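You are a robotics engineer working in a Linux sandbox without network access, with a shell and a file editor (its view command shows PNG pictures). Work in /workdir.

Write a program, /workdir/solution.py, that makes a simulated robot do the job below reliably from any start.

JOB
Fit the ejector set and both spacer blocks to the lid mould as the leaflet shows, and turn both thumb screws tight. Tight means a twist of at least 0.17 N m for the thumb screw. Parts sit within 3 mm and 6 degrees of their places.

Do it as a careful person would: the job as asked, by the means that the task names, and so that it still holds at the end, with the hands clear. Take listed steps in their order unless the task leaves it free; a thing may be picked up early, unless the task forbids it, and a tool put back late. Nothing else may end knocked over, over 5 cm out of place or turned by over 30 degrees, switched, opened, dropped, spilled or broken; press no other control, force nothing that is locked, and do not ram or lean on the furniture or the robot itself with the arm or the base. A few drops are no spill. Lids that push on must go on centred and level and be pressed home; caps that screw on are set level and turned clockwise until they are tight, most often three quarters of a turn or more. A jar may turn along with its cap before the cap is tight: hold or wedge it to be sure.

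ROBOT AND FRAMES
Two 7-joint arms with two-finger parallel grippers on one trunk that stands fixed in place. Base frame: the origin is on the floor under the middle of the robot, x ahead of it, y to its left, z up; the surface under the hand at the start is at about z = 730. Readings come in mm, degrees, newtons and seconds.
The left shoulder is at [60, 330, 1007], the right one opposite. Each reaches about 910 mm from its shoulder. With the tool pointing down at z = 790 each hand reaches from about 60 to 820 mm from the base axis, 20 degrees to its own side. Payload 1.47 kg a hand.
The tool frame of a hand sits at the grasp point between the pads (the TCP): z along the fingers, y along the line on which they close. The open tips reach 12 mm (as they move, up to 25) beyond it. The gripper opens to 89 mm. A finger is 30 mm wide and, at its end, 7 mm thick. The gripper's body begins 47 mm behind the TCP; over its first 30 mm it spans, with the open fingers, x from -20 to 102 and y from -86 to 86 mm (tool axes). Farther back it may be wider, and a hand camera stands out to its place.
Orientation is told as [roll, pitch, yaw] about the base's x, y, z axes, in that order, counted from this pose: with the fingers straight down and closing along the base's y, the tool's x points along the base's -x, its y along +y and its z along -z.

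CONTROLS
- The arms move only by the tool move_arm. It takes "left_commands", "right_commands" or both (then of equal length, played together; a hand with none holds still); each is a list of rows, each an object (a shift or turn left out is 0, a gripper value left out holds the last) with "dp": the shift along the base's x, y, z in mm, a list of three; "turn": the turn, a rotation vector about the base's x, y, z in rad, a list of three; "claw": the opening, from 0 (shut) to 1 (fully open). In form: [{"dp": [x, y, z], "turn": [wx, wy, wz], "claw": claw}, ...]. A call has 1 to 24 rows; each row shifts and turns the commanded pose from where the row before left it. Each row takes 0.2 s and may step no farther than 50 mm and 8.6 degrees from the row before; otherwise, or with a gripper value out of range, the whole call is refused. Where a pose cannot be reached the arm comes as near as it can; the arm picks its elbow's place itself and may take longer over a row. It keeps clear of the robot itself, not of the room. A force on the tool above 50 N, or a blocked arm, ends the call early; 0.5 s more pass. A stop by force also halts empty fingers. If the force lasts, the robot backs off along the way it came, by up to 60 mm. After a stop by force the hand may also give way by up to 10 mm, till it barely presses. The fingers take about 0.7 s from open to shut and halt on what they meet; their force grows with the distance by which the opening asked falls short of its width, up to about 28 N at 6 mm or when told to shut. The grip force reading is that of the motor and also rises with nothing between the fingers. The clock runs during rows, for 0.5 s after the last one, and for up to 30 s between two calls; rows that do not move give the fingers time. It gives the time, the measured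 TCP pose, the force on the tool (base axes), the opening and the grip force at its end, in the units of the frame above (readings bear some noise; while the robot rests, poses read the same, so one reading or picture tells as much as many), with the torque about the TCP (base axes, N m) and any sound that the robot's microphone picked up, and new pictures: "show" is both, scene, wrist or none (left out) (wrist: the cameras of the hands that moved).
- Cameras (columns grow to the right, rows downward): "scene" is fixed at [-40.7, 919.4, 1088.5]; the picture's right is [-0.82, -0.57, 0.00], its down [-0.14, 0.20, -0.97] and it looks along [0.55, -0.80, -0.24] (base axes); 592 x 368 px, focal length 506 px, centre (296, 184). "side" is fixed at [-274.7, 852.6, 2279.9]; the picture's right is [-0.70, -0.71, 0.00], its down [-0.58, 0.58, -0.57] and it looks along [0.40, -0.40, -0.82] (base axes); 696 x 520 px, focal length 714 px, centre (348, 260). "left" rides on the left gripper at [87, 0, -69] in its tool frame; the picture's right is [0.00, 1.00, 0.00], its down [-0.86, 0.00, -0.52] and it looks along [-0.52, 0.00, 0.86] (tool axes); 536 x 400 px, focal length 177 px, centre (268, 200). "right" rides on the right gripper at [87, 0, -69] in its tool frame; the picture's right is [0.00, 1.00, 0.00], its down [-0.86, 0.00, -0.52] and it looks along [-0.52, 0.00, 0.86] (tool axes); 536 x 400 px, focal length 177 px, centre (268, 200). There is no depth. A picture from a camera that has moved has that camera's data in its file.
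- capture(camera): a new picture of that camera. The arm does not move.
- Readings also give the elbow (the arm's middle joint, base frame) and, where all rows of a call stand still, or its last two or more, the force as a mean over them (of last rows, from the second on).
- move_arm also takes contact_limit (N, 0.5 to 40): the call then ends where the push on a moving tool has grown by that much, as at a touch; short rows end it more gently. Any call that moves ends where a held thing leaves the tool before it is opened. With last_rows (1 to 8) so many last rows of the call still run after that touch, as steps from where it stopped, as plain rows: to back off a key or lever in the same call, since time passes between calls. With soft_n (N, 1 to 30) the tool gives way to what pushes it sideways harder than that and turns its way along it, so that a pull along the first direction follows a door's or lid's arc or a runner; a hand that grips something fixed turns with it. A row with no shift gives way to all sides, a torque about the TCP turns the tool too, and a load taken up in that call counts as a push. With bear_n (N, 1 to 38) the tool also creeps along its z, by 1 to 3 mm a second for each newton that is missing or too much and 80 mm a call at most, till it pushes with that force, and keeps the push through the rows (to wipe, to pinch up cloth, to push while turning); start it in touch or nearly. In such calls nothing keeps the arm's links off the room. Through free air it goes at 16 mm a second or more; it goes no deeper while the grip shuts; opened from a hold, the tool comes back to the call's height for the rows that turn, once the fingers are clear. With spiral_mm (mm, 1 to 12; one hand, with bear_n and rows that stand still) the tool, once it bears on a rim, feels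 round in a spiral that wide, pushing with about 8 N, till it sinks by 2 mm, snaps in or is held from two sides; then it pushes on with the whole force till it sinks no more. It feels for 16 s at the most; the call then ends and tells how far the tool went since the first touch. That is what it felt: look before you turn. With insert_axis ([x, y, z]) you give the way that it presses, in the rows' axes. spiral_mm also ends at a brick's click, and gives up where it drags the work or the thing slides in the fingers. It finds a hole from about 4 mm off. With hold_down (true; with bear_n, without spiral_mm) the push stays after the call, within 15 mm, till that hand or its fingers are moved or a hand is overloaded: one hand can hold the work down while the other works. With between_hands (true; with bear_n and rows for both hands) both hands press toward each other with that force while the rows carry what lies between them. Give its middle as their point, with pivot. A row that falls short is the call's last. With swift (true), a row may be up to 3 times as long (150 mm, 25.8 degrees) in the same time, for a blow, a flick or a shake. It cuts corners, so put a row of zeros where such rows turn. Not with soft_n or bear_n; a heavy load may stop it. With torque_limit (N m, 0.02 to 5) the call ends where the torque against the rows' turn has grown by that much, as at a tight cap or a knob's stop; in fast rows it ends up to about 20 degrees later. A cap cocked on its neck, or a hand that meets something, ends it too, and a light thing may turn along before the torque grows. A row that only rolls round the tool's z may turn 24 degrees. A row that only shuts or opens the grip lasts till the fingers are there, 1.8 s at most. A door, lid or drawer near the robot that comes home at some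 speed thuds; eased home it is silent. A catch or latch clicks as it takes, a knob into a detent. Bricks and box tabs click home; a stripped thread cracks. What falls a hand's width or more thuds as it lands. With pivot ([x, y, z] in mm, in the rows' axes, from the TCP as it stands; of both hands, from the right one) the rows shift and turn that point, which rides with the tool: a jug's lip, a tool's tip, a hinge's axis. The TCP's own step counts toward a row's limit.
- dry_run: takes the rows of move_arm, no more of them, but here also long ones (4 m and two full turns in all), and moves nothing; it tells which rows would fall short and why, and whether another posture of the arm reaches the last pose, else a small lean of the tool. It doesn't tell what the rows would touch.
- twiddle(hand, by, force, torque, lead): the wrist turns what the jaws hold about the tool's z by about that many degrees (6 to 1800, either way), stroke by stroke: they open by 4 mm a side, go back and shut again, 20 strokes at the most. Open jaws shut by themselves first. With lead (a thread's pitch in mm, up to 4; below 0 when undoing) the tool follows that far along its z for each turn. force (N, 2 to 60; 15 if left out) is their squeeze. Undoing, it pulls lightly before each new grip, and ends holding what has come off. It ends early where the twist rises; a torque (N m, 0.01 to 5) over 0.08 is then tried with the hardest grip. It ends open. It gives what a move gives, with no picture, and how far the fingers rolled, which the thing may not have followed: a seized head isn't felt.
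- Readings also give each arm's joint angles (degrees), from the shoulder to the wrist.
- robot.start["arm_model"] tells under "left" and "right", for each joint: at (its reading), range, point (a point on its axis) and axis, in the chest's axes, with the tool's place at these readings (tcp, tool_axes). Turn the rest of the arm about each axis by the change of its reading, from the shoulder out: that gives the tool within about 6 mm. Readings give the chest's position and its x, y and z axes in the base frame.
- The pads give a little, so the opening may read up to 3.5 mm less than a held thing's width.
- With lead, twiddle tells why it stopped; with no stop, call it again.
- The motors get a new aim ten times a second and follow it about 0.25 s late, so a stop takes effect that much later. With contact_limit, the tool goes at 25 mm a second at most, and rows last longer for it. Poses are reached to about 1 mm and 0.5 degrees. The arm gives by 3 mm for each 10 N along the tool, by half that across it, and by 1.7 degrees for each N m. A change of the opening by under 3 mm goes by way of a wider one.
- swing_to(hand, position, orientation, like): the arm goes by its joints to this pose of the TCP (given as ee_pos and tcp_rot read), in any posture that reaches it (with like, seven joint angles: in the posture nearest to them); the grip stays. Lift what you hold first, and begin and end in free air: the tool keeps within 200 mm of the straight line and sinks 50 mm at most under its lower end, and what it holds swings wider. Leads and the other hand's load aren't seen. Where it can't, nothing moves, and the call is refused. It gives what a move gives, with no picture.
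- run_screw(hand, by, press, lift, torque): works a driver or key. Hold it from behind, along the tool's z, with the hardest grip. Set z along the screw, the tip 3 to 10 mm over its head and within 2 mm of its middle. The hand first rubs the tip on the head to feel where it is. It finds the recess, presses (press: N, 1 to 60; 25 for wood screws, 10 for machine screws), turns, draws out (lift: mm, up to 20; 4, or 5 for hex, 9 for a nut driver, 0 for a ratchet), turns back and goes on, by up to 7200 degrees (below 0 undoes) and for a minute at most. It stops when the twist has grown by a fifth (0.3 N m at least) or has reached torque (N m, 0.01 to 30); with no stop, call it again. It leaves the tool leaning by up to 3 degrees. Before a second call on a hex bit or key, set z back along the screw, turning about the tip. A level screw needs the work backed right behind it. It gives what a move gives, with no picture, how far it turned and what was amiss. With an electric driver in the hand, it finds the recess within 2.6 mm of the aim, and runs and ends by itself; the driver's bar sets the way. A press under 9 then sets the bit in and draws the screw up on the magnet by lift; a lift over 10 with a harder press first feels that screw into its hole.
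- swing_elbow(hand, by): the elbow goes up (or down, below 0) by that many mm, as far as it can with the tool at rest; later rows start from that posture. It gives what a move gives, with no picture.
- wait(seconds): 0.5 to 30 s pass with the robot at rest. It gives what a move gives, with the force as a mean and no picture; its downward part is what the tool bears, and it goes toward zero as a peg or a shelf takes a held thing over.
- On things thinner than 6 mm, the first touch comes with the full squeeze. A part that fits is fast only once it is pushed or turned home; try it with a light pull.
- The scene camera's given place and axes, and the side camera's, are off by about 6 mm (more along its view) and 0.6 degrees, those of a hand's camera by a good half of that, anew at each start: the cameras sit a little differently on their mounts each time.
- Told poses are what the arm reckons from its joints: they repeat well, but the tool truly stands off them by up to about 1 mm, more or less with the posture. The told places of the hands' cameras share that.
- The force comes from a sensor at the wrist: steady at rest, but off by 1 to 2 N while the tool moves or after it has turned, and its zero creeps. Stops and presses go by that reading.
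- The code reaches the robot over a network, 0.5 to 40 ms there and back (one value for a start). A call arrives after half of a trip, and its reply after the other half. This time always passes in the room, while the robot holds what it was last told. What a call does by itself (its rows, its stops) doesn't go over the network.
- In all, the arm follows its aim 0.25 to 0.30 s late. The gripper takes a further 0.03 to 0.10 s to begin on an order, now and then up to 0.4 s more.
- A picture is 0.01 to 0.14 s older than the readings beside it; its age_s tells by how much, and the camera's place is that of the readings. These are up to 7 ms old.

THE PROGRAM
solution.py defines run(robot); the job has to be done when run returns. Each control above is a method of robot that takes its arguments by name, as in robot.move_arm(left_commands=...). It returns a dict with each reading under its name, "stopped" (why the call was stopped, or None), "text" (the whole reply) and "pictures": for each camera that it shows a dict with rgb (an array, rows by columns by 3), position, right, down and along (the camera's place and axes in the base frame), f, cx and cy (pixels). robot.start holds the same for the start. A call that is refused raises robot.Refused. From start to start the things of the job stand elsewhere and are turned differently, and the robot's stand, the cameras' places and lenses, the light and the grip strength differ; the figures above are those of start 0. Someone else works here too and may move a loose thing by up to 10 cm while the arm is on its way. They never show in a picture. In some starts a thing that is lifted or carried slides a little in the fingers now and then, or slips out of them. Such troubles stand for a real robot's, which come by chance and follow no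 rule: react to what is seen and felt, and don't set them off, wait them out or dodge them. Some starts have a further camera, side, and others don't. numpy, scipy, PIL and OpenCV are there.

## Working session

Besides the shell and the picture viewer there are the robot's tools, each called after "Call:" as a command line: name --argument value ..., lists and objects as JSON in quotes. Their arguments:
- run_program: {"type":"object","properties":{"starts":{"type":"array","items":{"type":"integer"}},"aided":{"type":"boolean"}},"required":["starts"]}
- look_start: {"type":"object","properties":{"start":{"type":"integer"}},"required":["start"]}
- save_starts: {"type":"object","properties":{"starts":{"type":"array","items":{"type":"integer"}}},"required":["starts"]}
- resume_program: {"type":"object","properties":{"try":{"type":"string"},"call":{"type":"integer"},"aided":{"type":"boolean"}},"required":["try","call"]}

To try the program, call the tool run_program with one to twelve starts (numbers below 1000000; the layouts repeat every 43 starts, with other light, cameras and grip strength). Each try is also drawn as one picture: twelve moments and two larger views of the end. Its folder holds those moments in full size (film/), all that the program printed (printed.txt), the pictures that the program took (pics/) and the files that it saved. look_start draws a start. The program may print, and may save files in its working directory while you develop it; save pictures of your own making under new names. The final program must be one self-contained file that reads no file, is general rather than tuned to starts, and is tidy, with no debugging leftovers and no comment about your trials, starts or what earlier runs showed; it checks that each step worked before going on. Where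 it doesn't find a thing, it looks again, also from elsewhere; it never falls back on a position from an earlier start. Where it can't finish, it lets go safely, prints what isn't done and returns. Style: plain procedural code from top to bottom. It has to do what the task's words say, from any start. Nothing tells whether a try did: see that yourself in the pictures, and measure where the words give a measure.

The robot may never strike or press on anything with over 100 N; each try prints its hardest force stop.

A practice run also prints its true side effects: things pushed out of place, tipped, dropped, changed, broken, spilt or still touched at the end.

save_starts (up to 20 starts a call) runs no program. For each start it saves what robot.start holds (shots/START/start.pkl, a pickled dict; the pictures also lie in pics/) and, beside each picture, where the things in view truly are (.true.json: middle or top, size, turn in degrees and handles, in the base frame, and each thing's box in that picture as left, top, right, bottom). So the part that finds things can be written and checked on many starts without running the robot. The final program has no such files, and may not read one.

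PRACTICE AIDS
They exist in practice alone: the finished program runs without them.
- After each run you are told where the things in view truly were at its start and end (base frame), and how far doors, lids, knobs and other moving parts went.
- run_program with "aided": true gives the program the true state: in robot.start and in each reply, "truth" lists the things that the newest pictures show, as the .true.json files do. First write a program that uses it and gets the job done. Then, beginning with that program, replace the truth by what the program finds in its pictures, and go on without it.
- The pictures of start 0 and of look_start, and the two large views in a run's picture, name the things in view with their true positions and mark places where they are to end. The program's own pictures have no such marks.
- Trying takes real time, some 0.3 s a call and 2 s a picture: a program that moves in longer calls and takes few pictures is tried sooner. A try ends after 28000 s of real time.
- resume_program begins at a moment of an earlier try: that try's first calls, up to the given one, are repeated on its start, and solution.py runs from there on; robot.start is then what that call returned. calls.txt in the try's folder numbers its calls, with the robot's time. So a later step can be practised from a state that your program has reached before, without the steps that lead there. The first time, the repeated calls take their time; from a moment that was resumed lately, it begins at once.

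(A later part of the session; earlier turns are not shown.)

View /workdir/dev/a.png

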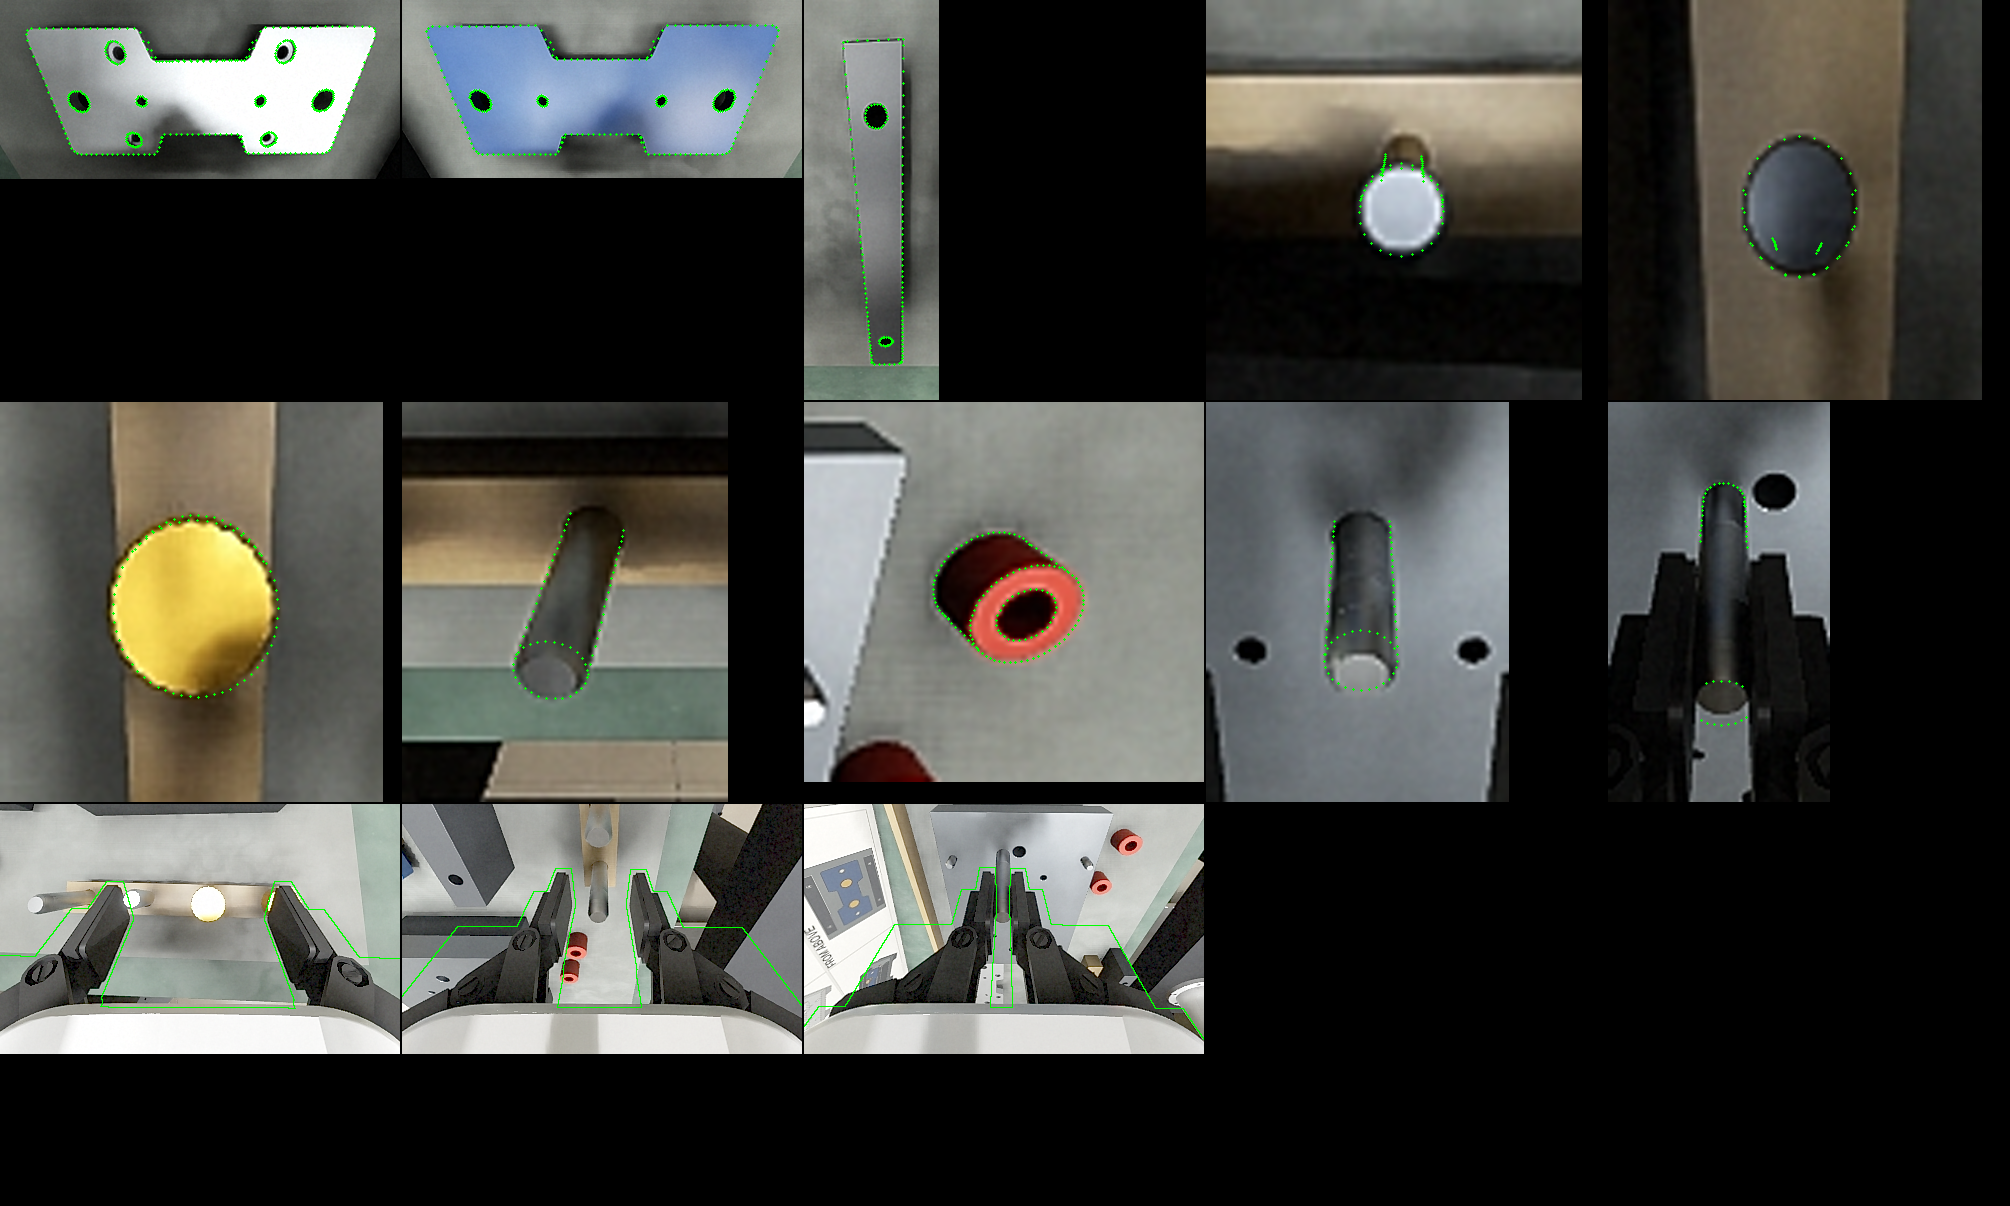

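```bash
cd /workdir && ls -la . src dev && wc -l src/* && cat src/00_head.py src/10_geometry.py src/15_shapes.py
```

```text
.:
total 56
drwxr-xr-x  9 agent agent  4096 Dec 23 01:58 .
drwxr-xr-x 22 root  root   4096 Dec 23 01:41 ..
drwxr-xr-x  2 agent agent  4096 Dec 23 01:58 __pycache__
drwxr-xr-x  2 agent agent  4096 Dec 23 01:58 dev
drwxr-xr-x  2 agent agent  4096 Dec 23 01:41 pics
drwxr-xr-x 10 agent agent  4096 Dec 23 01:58 runs
drwxr-xr-x 45 agent agent  4096 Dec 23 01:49 shots
-rw-r--r--  1 agent agent 18449 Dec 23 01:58 solution.py
drwxr-xr-x  2 agent agent  4096 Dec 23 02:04 src
drwxr-xr-x  3 agent agent  4096 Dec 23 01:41 start0

dev:
total 17612
drwxr-xr-x 2 agent agent    4096 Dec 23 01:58 .
drwxr-xr-x 9 agent agent    4096 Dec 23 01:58 ..
-rw-r--r-- 1 agent agent 1646328 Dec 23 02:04 a.png
-rw-r--r-- 1 agent agent 2651935 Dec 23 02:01 b.png
-rw-r--r-- 1 agent agent    3639 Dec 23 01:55 ba.py
-rw-r--r-- 1 agent agent    1425 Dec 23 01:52 base0.py
-rwxr-xr-x 1 agent agent     104 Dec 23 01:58 build.sh
-rw-r--r-- 1 agent agent 3526079 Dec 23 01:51 c.png
-rw-r--r-- 1 agent agent    1423 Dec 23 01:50 layouts.py
-rw-r--r-- 1 agent agent    2319 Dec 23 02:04 lib.py
-rw-r--r-- 1 agent agent 3599019 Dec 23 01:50 ma.png
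-rw-r--r-- 1 agent agent 3608695 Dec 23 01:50 mb.png
-rw-r--r-- 1 agent agent 2943208 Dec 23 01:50 ms.png
-rw-r--r-- 1 agent agent    1195 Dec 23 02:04 t.py
-rw-r--r-- 1 agent agent     776 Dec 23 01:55 u.py
-rw-r--r-- 1 agent agent    2096 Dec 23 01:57 wrap.py
-rw-r--r-- 1 agent agent    1932 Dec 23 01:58 x1.py
-rw-r--r-- 1 agent agent     669 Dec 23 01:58 x_common.py

src:
total 52
drwxr-xr-x 2 agent agent 4096 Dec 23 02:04 .
drwxr-xr-x 9 agent agent 4096 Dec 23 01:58 ..
-rw-r--r-- 1 agent agent 5087 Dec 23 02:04 00_head.py
-rw-r--r-- 1 agent agent 1438 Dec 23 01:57 10_geometry.py
-rw-r--r-- 1 agent agent 5387 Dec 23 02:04 15_shapes.py
-rw-r--r-- 1 agent agent 4364 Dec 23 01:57 20_motion.py
-rw-r--r-- 1 agent agent 3428 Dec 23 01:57 30_pictures.py
-rw-r--r-- 1 agent agent 5791 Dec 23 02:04 35_fitting.py
-rw-r--r-- 1 agent agent 3923 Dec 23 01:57 40_calibrate.py
   98 src/00_head.py
   53 src/10_geometry.py
  114 src/15_shapes.py
  117 src/20_motion.py
   73 src/30_pictures.py
  110 src/35_fitting.py
   79 src/40_calibrate.py
  644 total
"""Fits the ejector set and both spacer blocks to the lid mould, in the leaflet's order.

Lengths are in mm and angles in degrees. Poses are 4 x 4 matrices in the base frame unless named
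otherwise. The mould's frame lies in the middle of its foot, x away from the robot and y along it.
A part's frame lies in the middle of its underside, as the part stands when it is fitted.
"""

import cv2
import numpy as np
from scipy import ndimage
from scipy.optimize import least_squares
from scipy.spatial.transform import Rotation

# ---------------------------------------------------------------- the robot

UP = np.array([0.0, 0.0, 1.0])
POINTING_DOWN = np.diag([-1.0, 1.0, -1.0])
HANDS = ("left", "right")
SHOULDER = {"left": np.array([60.0, 330.0, 1007.0]), "right": np.array([60.0, -330.0, 1007.0])}
WRIST_BEHIND_TCP = 247.0
WRIST_REACH = (215.0, 714.0)
FULL_OPENING = 89.0
HALF_FINGER = 15.0

# ---------------------------------------------------------------- the kit

TABLE_Z = 730.0
BOARD_THICKNESS = 12.0
MOULD_TOP = 52.0
PILLAR_SPOTS = [(0, 78), (0, -78)]
PIN_SPOTS = [(26, -48), (26, 48), (-26, -48), (-26, 48)]
SCREW_SPOTS = [(0, 38), (0, -38)]
SPACER_SPOTS = [(62, 0), (-62, 0)]
DOWEL_SPOTS = [(0, 70), (0, -70)]
MOULD_HOLES = [(*spot, 6.3) for spot in PILLAR_SPOTS] + [(*spot, 3.5) for spot in PIN_SPOTS]

# Solids are (round or not, x, y, half size in x, half size in y, lowest z, highest z).
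FIXTURES = [
    (False, 100, 0, 345, 590, -50, -BOARD_THICKNESS),                       # table
    (False, -40, 0, 170, 440, -BOARD_THICKNESS, 0),                         # board
    (False, 125, 0, 5, 440, 0, 24),                                         # its rail
    (False, 0, 0, 75, 115, 0, MOULD_TOP),                                   # mould
    (False, -155, 270, 13, 89, 0, 22),                                      # rack of the pins
    (False, -155, -270, 13, 98, 0, 22),                                     # rack of pillars and screws
    *[(True, x, y, 4, 4, MOULD_TOP, 65) for x, _ in SPACER_SPOTS for _, y in DOWEL_SPOTS],
]
LEAFLET = [(False, 260 + 18 * step, 0, 100, 300, -12, 18 + 30 * step) for step in range(9)]

PLATE_RIM = [(37, 33), (37, 92), (34, 95), (-34, 95), (-37, 92), (-37, 33), (-22, 27.5), (-22, -27.5),
             (-37, -33), (-37, -92), (-34, -95), (34, -95), (37, -92), (37, -33), (22, -27.5), (22, 27.5)]
PLATE_SOLIDS = [(False, 0, 63, 37, 32, 0, 10), (False, 0, -63, 37, 32, 0, 10), (False, 0, 0, 22, 31, 0, 10)]
PLATE_HOLES = [(*spot, 6.4) for spot in PILLAR_SPOTS] + [(*spot, 3.2) for spot in SCREW_SPOTS]

# homes: where the kit keeps such parts.  spots, level: where they belong.
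# travel: the way down from first meeting their counterpart.  mates: their points that must line up.
# width: between the fingers.  bites: how far the finger tips reach down past the top, best first.
PARTS = {
    "guide pillar": {
        "solids": [(True, 0, 0, 6, 6, 0, 70)], "height": 70, "holes": [], "either end up": True,
        "homes": [(-155, -192, 0), (-155, -242, 0)], "spots": PILLAR_SPOTS, "level": 30,
        "travel": 22, "mates": [(0, 0)], "width": 12, "bites": [24, 18]},
    "spring sleeve": {
        "solids": [(True, 0, 0, 12.5, 12.5, 0, 20)], "height": 20, "holes": [(0, 0, 6.6)], "either end up": True,
        "homes": [], "spots": PILLAR_SPOTS, "level": 52,
        "travel": 48, "mates": [(0, 0)], "width": 25, "bites": [16, 11, 6]},
    "pin plate": {
        "solids": PLATE_SOLIDS, "rim": PLATE_RIM, "height": 10, "either end up": False,
        "holes": PLATE_HOLES + [(*spot, 5.4) for spot in PIN_SPOTS],
        "homes": [(50, 270, 9)], "spots": [(0, 0)], "level": 72,
        "travel": 28, "mates": PILLAR_SPOTS, "width": 44, "bites": [14, 8]},
    "ejector pin": {
        "solids": [(True, 0, 0, 3, 3, 0, 68), (True, 0, 0, 5, 5, 68, 72)], "height": 72, "holes": [],
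        "either end up": False,
        "homes": [(-155, y, 0) for y in (201, 247, 293, 339)], "spots": PIN_SPOTS, "level": 10,
        "travel": 68, "mates": [(0, 0)], "width": 10, "bites": [10]},
    "back plate": {
        "solids": PLATE_SOLIDS, "rim": PLATE_RIM, "height": 10, "holes": PLATE_HOLES, "either end up": False,
        "homes": [(50, -270, 9)], "spots": [(0, 0)], "level": 82,
        "travel": 18, "mates": PILLAR_SPOTS, "width": 44, "bites": [9]},
    "thumb screw": {
        "solids": [(True, 0, 0, 3, 3, 0, 15), (True, 0, 0, 5.5, 5.5, 15, 22), (True, 0, 0, 12.3, 12.3, 22, 38)],
        "height": 38, "holes": [], "either end up": False,
        "homes": [(-155, -294, 7), (-155, -348, 7)], "spots": SCREW_SPOTS, "level": 82,
        "travel": 10, "mates": [(0, 0)], "width": 25, "bites": [17]},
    "spacer block": {
        "solids": [(False, 0, 0, 11, 95, 0, 48)], "rim": [(11, 95), (-11, 95), (-11, -95), (11, -95)],
        "height": 48, "holes": [(*spot, 4.6) for spot in DOWEL_SPOTS], "either end up": True,
        "homes": [], "spots": SPACER_SPOTS, "level": 52,
        "travel": 13, "mates": DOWEL_SPOTS, "width": 22, "bites": [24, 17, 12]},
}

STATE = {}


class Trouble(Exception):
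    """A step did not work out."""


# ---------------------------------------------------------------- geometry

def unit(vector):
    vector = np.asarray(vector, float)
    return vector / np.maximum(np.linalg.norm(vector, axis=-1, keepdims=True), 1e-9)


def turn_about(axis, degrees):
    return Rotation.from_rotvec(unit(axis) * np.radians(degrees)).as_matrix()


def turn_between(a, b):
    """The shortest turn from one direction to another, as a rotation vector."""
    normal = np.cross(a, b)
    return unit(normal) * np.arctan2(np.linalg.norm(normal), np.dot(a, b))


def frame(place=(0, 0, 0), axes=np.eye(3)):
    pose = np.eye(4)
    pose[:3, :3], pose[:3, 3] = axes, place
    return pose


def inverse(pose):
    return frame(-pose[:3, 3] @ pose[:3, :3], pose[:3, :3].T)


def apply(pose, points):
    return np.asarray(points, float) @ pose[:3, :3].T + pose[:3, 3]


def moved(pose, way):
    return frame(pose[:3, 3] + way, pose[:3, :3])


def at_height(pose, z):
    return moved(pose, UP * (z - pose[2, 3]))


def nudged(pose, change):
    """The pose after a shift (mm) and a turn (degrees), both in its own axes."""
    return pose @ frame(change[:3], Rotation.from_rotvec(change[3:6], degrees=True).as_matrix())


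def pose_gap(a, b):
    turn = Rotation.from_matrix(a[:3, :3].T @ b[:3, :3]).magnitude()
    return np.linalg.norm(a[:3, 3] - b[:3, 3]), np.degrees(turn)


def heading_of(vector):
    return np.degrees(np.arctan2(vector[1], vector[0]))


# ---------------------------------------------------------------- shapes

def solid_distance(solid, points):
    """Distance from points to a solid, below 0 inside it."""
    is_round, x, y, half_x, half_y, low, high = solid
    offset = points - [x, y, (low + high) / 2]
    beyond = np.abs(offset) - [half_x, half_y, (high - low) / 2]
    if is_round:
        beyond = np.stack([np.hypot(offset[..., 0], offset[..., 1]) - half_x, beyond[..., 2]], -1)
    return np.linalg.norm(np.maximum(beyond, 0), axis=-1) + np.minimum(beyond.max(-1), 0)


def distance_to(bodies, points, limit=25.0):
    """Distance, up to a limit, from points to the nearest of some (pose, solids)."""
    distance = np.full(points.shape[:-1], limit)
    for pose, solids in bodies:
        local = apply(inverse(pose), points)
        for solid in solids:
            near = ((np.abs(local[..., 0] - solid[1]) < solid[3] + limit)
                    & (np.abs(local[..., 1] - solid[2]) < solid[4] + limit) & (local[..., 2] < solid[6] + limit))
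            if near.any():
                distance[near] = np.minimum(distance[near], solid_distance(solid, local[near]))
    return distance


def surroundings(without=None):
    """The fixtures and all parts whose place is known, but for one, as (pose, solids)."""
    return [(STATE["mould"], FIXTURES)] + [(part["pose"], PARTS[part["kind"]]["solids"]) for part in STATE["parts"]
                                           if part is not without and part["pose"] is not None]


def skin(solids, spacing):
    """Points all over the surfaces of some solids."""
    clouds = []
    for is_round, x, y, half_x, half_y, low, high in solids:
        half = np.array([half_x, half_y, (high - low) / 2])
        cube = np.stack(np.meshgrid(*[np.linspace(-1, 1, int(2 * h / spacing) + 2) for h in half]), -1).reshape(-1, 3)
        cube = cube[np.abs(cube).max(1) == 1]
        if is_round:
            cube[:, :2] = unit(cube[:, :2]) * np.abs(cube[:, :2]).max(1, keepdims=True)
        clouds.append(cube * half + [x, y, (low + high) / 2])
    return np.concatenate(clouds)


def finger_reach(opening):
    """How far the finger tips stand out beyond the TCP; they swing on links of 55 mm."""
    return np.sqrt(55.0 ** 2 - (opening / 2 - 8.9) ** 2) - 30.0


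def gripper_solids(opening):
    tip = finger_reach(opening)
    solids = [(False, 0, 0, 20, 50, -77, -47), (False, 84, 0, 18, 24, -95, -47),
              (False, 55, 0, 25, 12, -130, -80), (False, 0, 0, 40, 62, -130, -77), (True, 0, 0, 48, 48, -230, -130)]
    for side in (1, -1):
        for thickness, half_width, start, end in ((7.5, HALF_FINGER, 0, 20), (15, HALF_FINGER, 20, 44), (38, 18, 44, 100)):
            solids.append((False, 0, side * (opening + thickness) / 2, half_width, thickness / 2, tip - end, tip - start))
    return solids


def clearance(tool, opening, bodies):
    """The least distance between a gripper and some bodies."""
    clouds = STATE.setdefault("gripper skins", {})
    if opening not in clouds:
        clouds[opening] = skin(gripper_solids(opening), 6.0)
    points = apply(tool, clouds[opening])
    low = points[:, 2] < tool[2, 3] + 110
    return distance_to(bodies + [(STATE["mould"], LEAFLET)], points[low], 12.0).min()


def is_round(kind):
    return "rim" not in PARTS[kind]


def middle_of(kind, pose):
    return apply(pose, UP * PARTS[kind]["height"] / 2)


def straight_edge(start, end, spacing=2.5):
    start, end = np.array(start, float), np.array(end, float)
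    count = int(np.linalg.norm(end - start) / spacing) + 1
    shares = (np.arange(count)[:, None] + 0.5) / count
    return np.hstack([start + shares * (end - start), np.tile(unit(end - start), (count, 1))])


def round_edge(x, y, z, radius, spacing=1.3):
    angles = np.linspace(0, 2 * np.pi, int(2 * np.pi * radius / spacing), endpoint=False)
    cos, sin = np.cos(angles), np.sin(angles)
    return np.stack([x + radius * cos, y + radius * sin, z + 0 * cos, -sin, cos, 0 * cos], 1)


def outline(kind, pose, eye, others=()):
    """Points, and the edge's direction at them, along a part's edges as seen from an eye."""
    shape, eye = PARTS[kind], apply(inverse(pose), eye)
    edges = [round_edge(x, y, z, radius) for x, y, radius in shape["holes"] for z in (0, shape["height"])]
    if is_round(kind):
        for _, _, _, radius, _, low, high in shape["solids"]:
            edges += [round_edge(0, 0, z, radius) for z in (low, high)]
            if np.hypot(*eye[:2]) > 1.5 * radius:
                for side in (1, -1):
                    angle = np.arctan2(eye[1], eye[0]) + side * np.arccos(radius / np.hypot(*eye[:2]))
                    x, y = radius * np.cos(angle), radius * np.sin(angle)
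                    edges.append(straight_edge((x, y, low), (x, y, high)))
    else:
        for a, b in zip(shape["rim"], np.roll(shape["rim"], 1, 0)):
            edges += [straight_edge((*a, z), (*b, z), 4.0) for z in (0, shape["height"])]
            if shape["height"] > 20:
                edges.append(straight_edge((*a, 0), (*a, shape["height"]), 4.0))
    edges = np.concatenate(edges)
    rays = edges[:, None, :3] + unit(eye - edges[:, None, :3]) * np.geomspace(1, 60, 14)[:, None]
    seen = distance_to([(frame(), shape["solids"])], rays, 1.0).min(1) > -0.25
    seen &= distance_to(others, apply(pose, rays), 1.0).min(1) > -1.5
    return edges[seen, :3], edges[seen, 3:]
```

```bash
cd /workdir && cat src/20_motion.py src/30_pictures.py src/35_fitting.py
```

```text
# ---------------------------------------------------------------- moving the arms

def order(name, **arguments):
    """Calls a control of the robot and keeps its readings."""
    reply = getattr(STATE["robot"], name)(**arguments)
    if "left_ee_pos" in reply:
        STATE["reading"] = reply
    return reply


def reading(hand, name):
    return np.array(STATE["reading"][f"{hand}_{name}"], float)


def tool_pose(hand):
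    axes = Rotation.from_euler("xyz", reading(hand, "tcp_rot"), degrees=True).as_matrix()
    return frame(reading(hand, "ee_pos"), axes @ POINTING_DOWN)


def tool_force(hand):
    steady = f"{hand}_mean force" in STATE["reading"]
    return reading(hand, "mean force" if steady else "contact_force")


def tool_axes(yaw, lean=0.0):
    """Fingers down and turned by yaw; a lean over 0 lifts the camera's side."""
    return turn_about(UP, yaw) @ turn_about([0, 1, 0], lean) @ POINTING_DOWN


def bearing(hand, place):
    return np.degrees(np.arctan2(place[1] - SHOULDER[hand][1], place[0] - SHOULDER[hand][0]))


def yaw_and_tilt(hand, pose):
    """The tool's yaw, within the one turn that the wrist allows there, and its tilt vector."""
    tilt = turn_between(-UP, pose[:3, 2])
    level = Rotation.from_rotvec(-tilt).apply(pose[:3, 0])
    start = bearing(hand, pose[:3, 3])
    return start + (np.degrees(np.arctan2(-level[1], -level[0])) - start) % 360, tilt


def poses_between(hand, start, end, step=40.0, angle=7.5):
    (yaw0, tilt0), (yaw1, tilt1) = yaw_and_tilt(hand, start), yaw_and_tilt(hand, end)
    if abs(yaw1 - yaw0) > 345:
        yaw1 -= 360 * np.sign(yaw1 - yaw0)
    turn = abs(yaw1 - yaw0) + np.degrees(np.linalg.norm(tilt1 - tilt0))
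    way = end[:3, 3] - start[:3, 3]
    count = int(np.ceil(max(np.linalg.norm(way) / step, turn / angle, 1)))
    return [frame(start[:3, 3] + way * share,
                  Rotation.from_rotvec(tilt0 + (tilt1 - tilt0) * share).as_matrix()
                  @ tool_axes(yaw0 + (yaw1 - yaw0) * share))
            for share in np.arange(1, count + 1) / count]


def rows_through(hand, goals, step=40.0, angle=7.5):
    poses = [tool_pose(hand)]
    for goal in goals:
        poses += poses_between(hand, poses[-1], goal, step, angle)
    return [{"dp": (b[:3, 3] - a[:3, 3]).tolist(),
             "turn": Rotation.from_matrix(b[:3, :3] @ a[:3, :3].T).as_rotvec().tolist()}
            for a, b in zip(poses, poses[1:])]


def play(hand, rows, **options):
    """Runs any number of rows. Returns why they were stopped, or None."""
    for first in range(0, len(rows), 24):
        reply = order("move_arm", **{f"{hand}_commands": rows[first:first + 24]}, **options)
        if reply["stopped"]:
            return reply["stopped"]
    return None


def still(count):
    return [{"dp": [0.0, 0.0, 0.0]} for _ in range(count)]


def go(hand, *goals, opening=None, step=40.0, rest=0, **options):
    rows = rows_through(hand, goals, step) + still(rest)
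    if opening is not None:
        rows[0]["claw"] = float(min(opening / FULL_OPENING, 1.0))
    return play(hand, rows, **options)


def shift(hand, way, step=40.0, rest=0, **options):
    count = int(np.ceil(max(np.linalg.norm(way) / step, 1)))
    rows = [{"dp": (np.array(way, float) / count).tolist()} for _ in range(count)]
    return play(hand, rows + still(rest), **options)


def settle(hand, goal, within=0.2):
    """Takes out what is left of the way to a pose."""
    for _ in range(4):
        distance, angle = pose_gap(tool_pose(hand), goal)
        if distance < within and angle < within:
            break
        go(hand, goal, rest=1)


def set_opening(hand, opening):
    play(hand, [{"claw": float(np.clip(opening / FULL_OPENING, 0.0, 1.0))}] + still(2))
    return float(reading(hand, "width"))


def swing(hand, pose):
    """Goes to a pose by the joints, with the elbow up. False if the robot refuses."""
    sign = 1 if hand == "right" else -1
    heading = bearing(hand, pose[:3, 3])
    wrist = 180 + heading - yaw_and_tilt(hand, pose)[0]
    angles = Rotation.from_matrix(pose[:3, :3] @ POINTING_DOWN).as_euler("xyz", degrees=True)
    try:
        order("swing_to", hand=hand, position=pose[:3, 3].tolist(), orientation=angles.tolist(),
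              like=[float(sign * heading), 0, 0, 110, 0, 70, float(sign * wrist)])
    except STATE["robot"].Refused:
        return False
    return True


# ---------------------------------------------------------------- pictures

def look(hand):
    """A picture from a hand's camera, with the tool's pose and opening at that moment."""
    reply = order("move_arm", **{f"{hand}_commands": still(2)}, show="wrist")
    return as_view(hand, reply["pictures"][hand])


def as_view(hand, picture):
    return {"hand": hand, "tool": tool_pose(hand), "opening": float(reading(hand, "width")),
            "rgb": np.asarray(picture["rgb"], np.float32), "f": picture["f"],
            "centre": np.array([picture["cx"], picture["cy"]]) - 0.5}


def camera_pose(view):
    return view["tool"] @ STATE["mount"][view["hand"]]


def project(view, points, camera=None):
    local = apply(inverse(camera_pose(view) if camera is None else camera), points)
    return view["centre"] + view["f"] * local[..., :2] / np.maximum(local[..., 2:], 1.0)


def point_at(view, pixel, z):
    """Where the ray through a pixel meets the level plane at height z."""
    camera = camera_pose(view)
    ray = camera[:3, :3] @ np.append((np.array(pixel) - view["centre"]) / view["f"], 1.0)
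    return camera[:3, 3] + ray * (z - camera[2, 3]) / min(ray[2], -1e-3)


def sample(image, pixels, outside=0.0, how=cv2.INTER_LINEAR):
    """The image's values at a table of pixel positions."""
    pixels = np.clip(pixels, -1e4, 1e4).astype(np.float32)
    return cv2.remap(image, pixels, None, how, borderValue=(outside,) * 3)


def grid(pose, half_x, half_y, cell):
    """A table of points in a pose's x-y plane."""
    x, y = np.meshgrid(np.arange(-half_x, half_x + 1e-6, cell),
                       np.arange(-half_y, half_y + 1e-6, cell), indexing="ij")
    return apply(pose, np.dstack([x, y, 0 * x]))


def find_hole(view, pose, radius, search=0.0):
    """The middle of a dark round hole near a pose and in its x-y plane, or None."""
    grey = view["rgb"].mean(2)
    if search:
        cell, border = 0.5, np.ceil(radius + 3)
        points = grid(pose, search + border, search + border, cell)
        disc = np.linalg.norm(grid(frame(), border, border, cell), axis=2) > radius
        match = cv2.matchTemplate(np.log(sample(grey, project(view, points)) + 10),
                                  disc.astype(np.float32), cv2.TM_CCOEFF_NORMED)
        if match.max() < 0.7:
            return None
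        row, column = np.array(np.unravel_index(match.argmax(), match.shape)) + len(disc) // 2
        pose = frame(points[row, column], pose[:3, :3])
    angles = np.linspace(0, 2 * np.pi, 48, endpoint=False)
    spokes = np.stack([np.cos(angles), np.sin(angles), 0 * angles], 1)
    steps = np.arange(-2.2, 2.21, 0.1)
    for _ in range(3):
        pixels = project(view, apply(pose, spokes[:, None] * (radius + steps)[:, None]))
        if pixels.min() < 2 or (pixels > np.array(grey.shape[::-1]) - 3).any():
            return None
        slope = np.gradient(sample(grey, pixels, how=cv2.INTER_CUBIC), axis=1)
        slope = ndimage.gaussian_filter1d(slope, 2.0, axis=1)
        weight = np.clip(slope - 0.4 * slope.max(1, keepdims=True), 0, None) + 1e-9
        rim = weight @ steps / weight.sum(1)
        fit = least_squares(lambda x: spokes[:, :2] @ x[:2] + x[2] - rim, np.zeros(3),
                            loss="cauchy", f_scale=0.15)
        pose, radius = pose @ frame([fit.x[0], fit.x[1], 0]), radius + fit.x[2]
    return pose[:3, 3] if np.percentile(np.abs(fit.fun), 80) < 0.3 else None


# ---------------------------------------------------------------- matching parts to pictures

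def free_mask(view):
    """1 where a picture is not covered by the hand that took it."""
    if "free" not in view:
        free = np.zeros(view["rgb"].shape[:2], np.uint8)
        free[2:-2, 2:-2] = 1
        mount = STATE["mount"][view["hand"]]
        for solid in gripper_solids(view["opening"]):
            if solid[1] == 0 and solid[6] > -100:
                corners = project(view, skin([solid], 500.0), mount)
                cv2.fillConvexPoly(free, cv2.convexHull(np.round(corners).astype(np.int32)), 0)
        view["free"] = cv2.erode(free, np.ones((3, 3), np.uint8)).astype(np.float32)
    return view["free"]


def in_picture(view, poses, points, directions):
    """Pixels of edge points, the unit normals of the edges there, and which are in sight, for many poses."""
    world = points @ poses[:, :3, :3].transpose(0, 2, 1) + poses[:, None, :3, 3]
    pixels = project(view, world)
    along = unit(project(view, world + 0.1 * directions @ poses[:, :3, :3].transpose(0, 2, 1)) - pixels)
    return pixels, along[..., ::-1] * [1, -1], sample(free_mask(view), pixels) > 0.99


def edge_match(views, kind, poses, others=()):
    """How well, from 0 to 1, the pictures show a part's edges at each of some poses close to the first."""
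    poses = np.array(poses)
    total, count = np.zeros(len(poses)), np.zeros(len(poses))
    for view in views:
        if "slopes" not in view:
            shade = np.log(view["rgb"] + 25)
            du, dv = (ndimage.gaussian_filter(shade, (1, 1, 0), order) for order in ((0, 1, 0), (1, 0, 0)))
            view["slopes"] = np.dstack([(du * du).mean(2), (du * dv).mean(2), (dv * dv).mean(2)])
        points, directions = outline(kind, poses[0], camera_pose(view)[:3, 3], others)
        if len(points) == 0:
            continue
        pixels, normals, seen = in_picture(view, poses, points, directions)
        uu, uv, vv = np.moveaxis(sample(view["slopes"], pixels), 2, 0)
        across = uu * normals[..., 0] ** 2 + 2 * uv * normals[..., 0] * normals[..., 1] + vv * normals[..., 1] ** 2
        strength = np.maximum(np.sqrt(np.abs(across)) - 1.5 * np.sqrt(np.abs(uu + vv - across)), 0)
        total += (strength / (strength + 0.025) * seen).sum(1)
        count += seen.sum(1)
    return total / np.maximum(count, max(0.8 * count.max(), 15))


def nearest_edges(view, pixels, normals, reach):
    """How far along each normal the picture's edge lies, and how clear it is, from 0 to 1."""
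    steps = np.arange(-reach - 1.5, reach + 1.6, 0.25)
    lines = pixels[:, None] + normals[:, None] * steps[:, None]
    sideways = normals[:, None, ::-1] * [1, -1]
    colours = np.mean([sample(view["rgb"], lines + side * sideways, how=cv2.INTER_CUBIC) for side in (-0.8, 0, 0.8)], 0)
    slope = np.linalg.norm(ndimage.gaussian_filter1d(colours, 2.0, axis=1, order=1), axis=2) * 4 / np.sqrt(3)
    peaks = (slope >= np.roll(slope, 1, 1)) & (slope > np.roll(slope, -1, 1)) & (np.abs(steps) <= reach)
    contrast = slope / (colours.mean(2) + 25)
    clear = peaks * contrast ** 2 / (contrast ** 2 + 0.05 ** 2)
    best = np.clip((clear * contrast ** 0.25 * np.exp(-(steps / reach) ** 2)).argmax(1), 1, len(steps) - 2)
    rows = np.arange(len(best))
    before, at, after = (slope[rows, best + step] for step in (-1, 0, 1))
    return steps[best] + 0.125 * (after - before) / np.maximum(2 * at - before - after, 1e-3), clear[rows, best]


def refine(views, kind, start, freedom, others=(), reaches=(3.0, 2.0, 1.5, 1.5), about=None):
    """Draws a part's pose onto the edges in some pictures.

    freedom tells how far it may be off along and about the axes of the pose `about`.
    """
    about = frame(middle_of(kind, start)) if about is None else about
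    relative = inverse(about) @ start

    def pose_for(x):
        return nudged(about, x * freedom) @ relative

    def misfit(x, matches):
        pose = pose_for(x)
        gaps = [(((project(view, apply(pose, points)) - pixels) * normals).sum(1), clear)
                for view, points, pixels, normals, clear in matches]
        return np.concatenate([x] + [0.6 * clear * np.sign(gap) * np.sqrt(np.log1p((gap / 0.6) ** 2)) for gap, clear in gaps])

    x = np.zeros(6)
    for reach in reaches:
        matches, pose = [], pose_for(x)
        for view in views:
            points, directions = outline(kind, pose, camera_pose(view)[:3, 3], others)
            if len(points):
                pixels, normals, seen = (a[0] for a in in_picture(view, pose[None], points, directions))
                gap, clear = nearest_edges(view, pixels, normals, reach)
                matches.append((view, points, pixels + gap[:, None] * normals, normals, clear * seen))
        x = least_squares(misfit, x, args=(matches,), max_nfev=12).x
    return pose_for(x)


def spread(pose, first, second, reach, step):
    """The pose, then copies of it shifted over a disc spanned by two directions."""
    steps = np.arange(-round(reach / step), round(reach / step) + 1) * step
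    offsets = sorted(((a, b) for a in steps for b in steps if np.hypot(a, b) <= reach + 1e-6), key=lambda o: np.hypot(*o))
    poses = np.tile(pose, (len(offsets), 1, 1))
    poses[:, :3, 3] += np.array(offsets) @ np.array([first, second], float)
    return poses


def best_shift(views, kind, guesses, reach, step, others=(), plane=((1, 0, 0), (0, 1, 0))):
    """For each guess the shifted copy that matches best, as (match, pose), best first."""
    results = []
    for guess in guesses:
        poses = spread(guess, *plane, reach, step)
        match = edge_match(views, kind, poses, others)
        results.append((match.max(), poses[match.argmax()]))
    return sorted(results, key=lambda result: -result[0])
```

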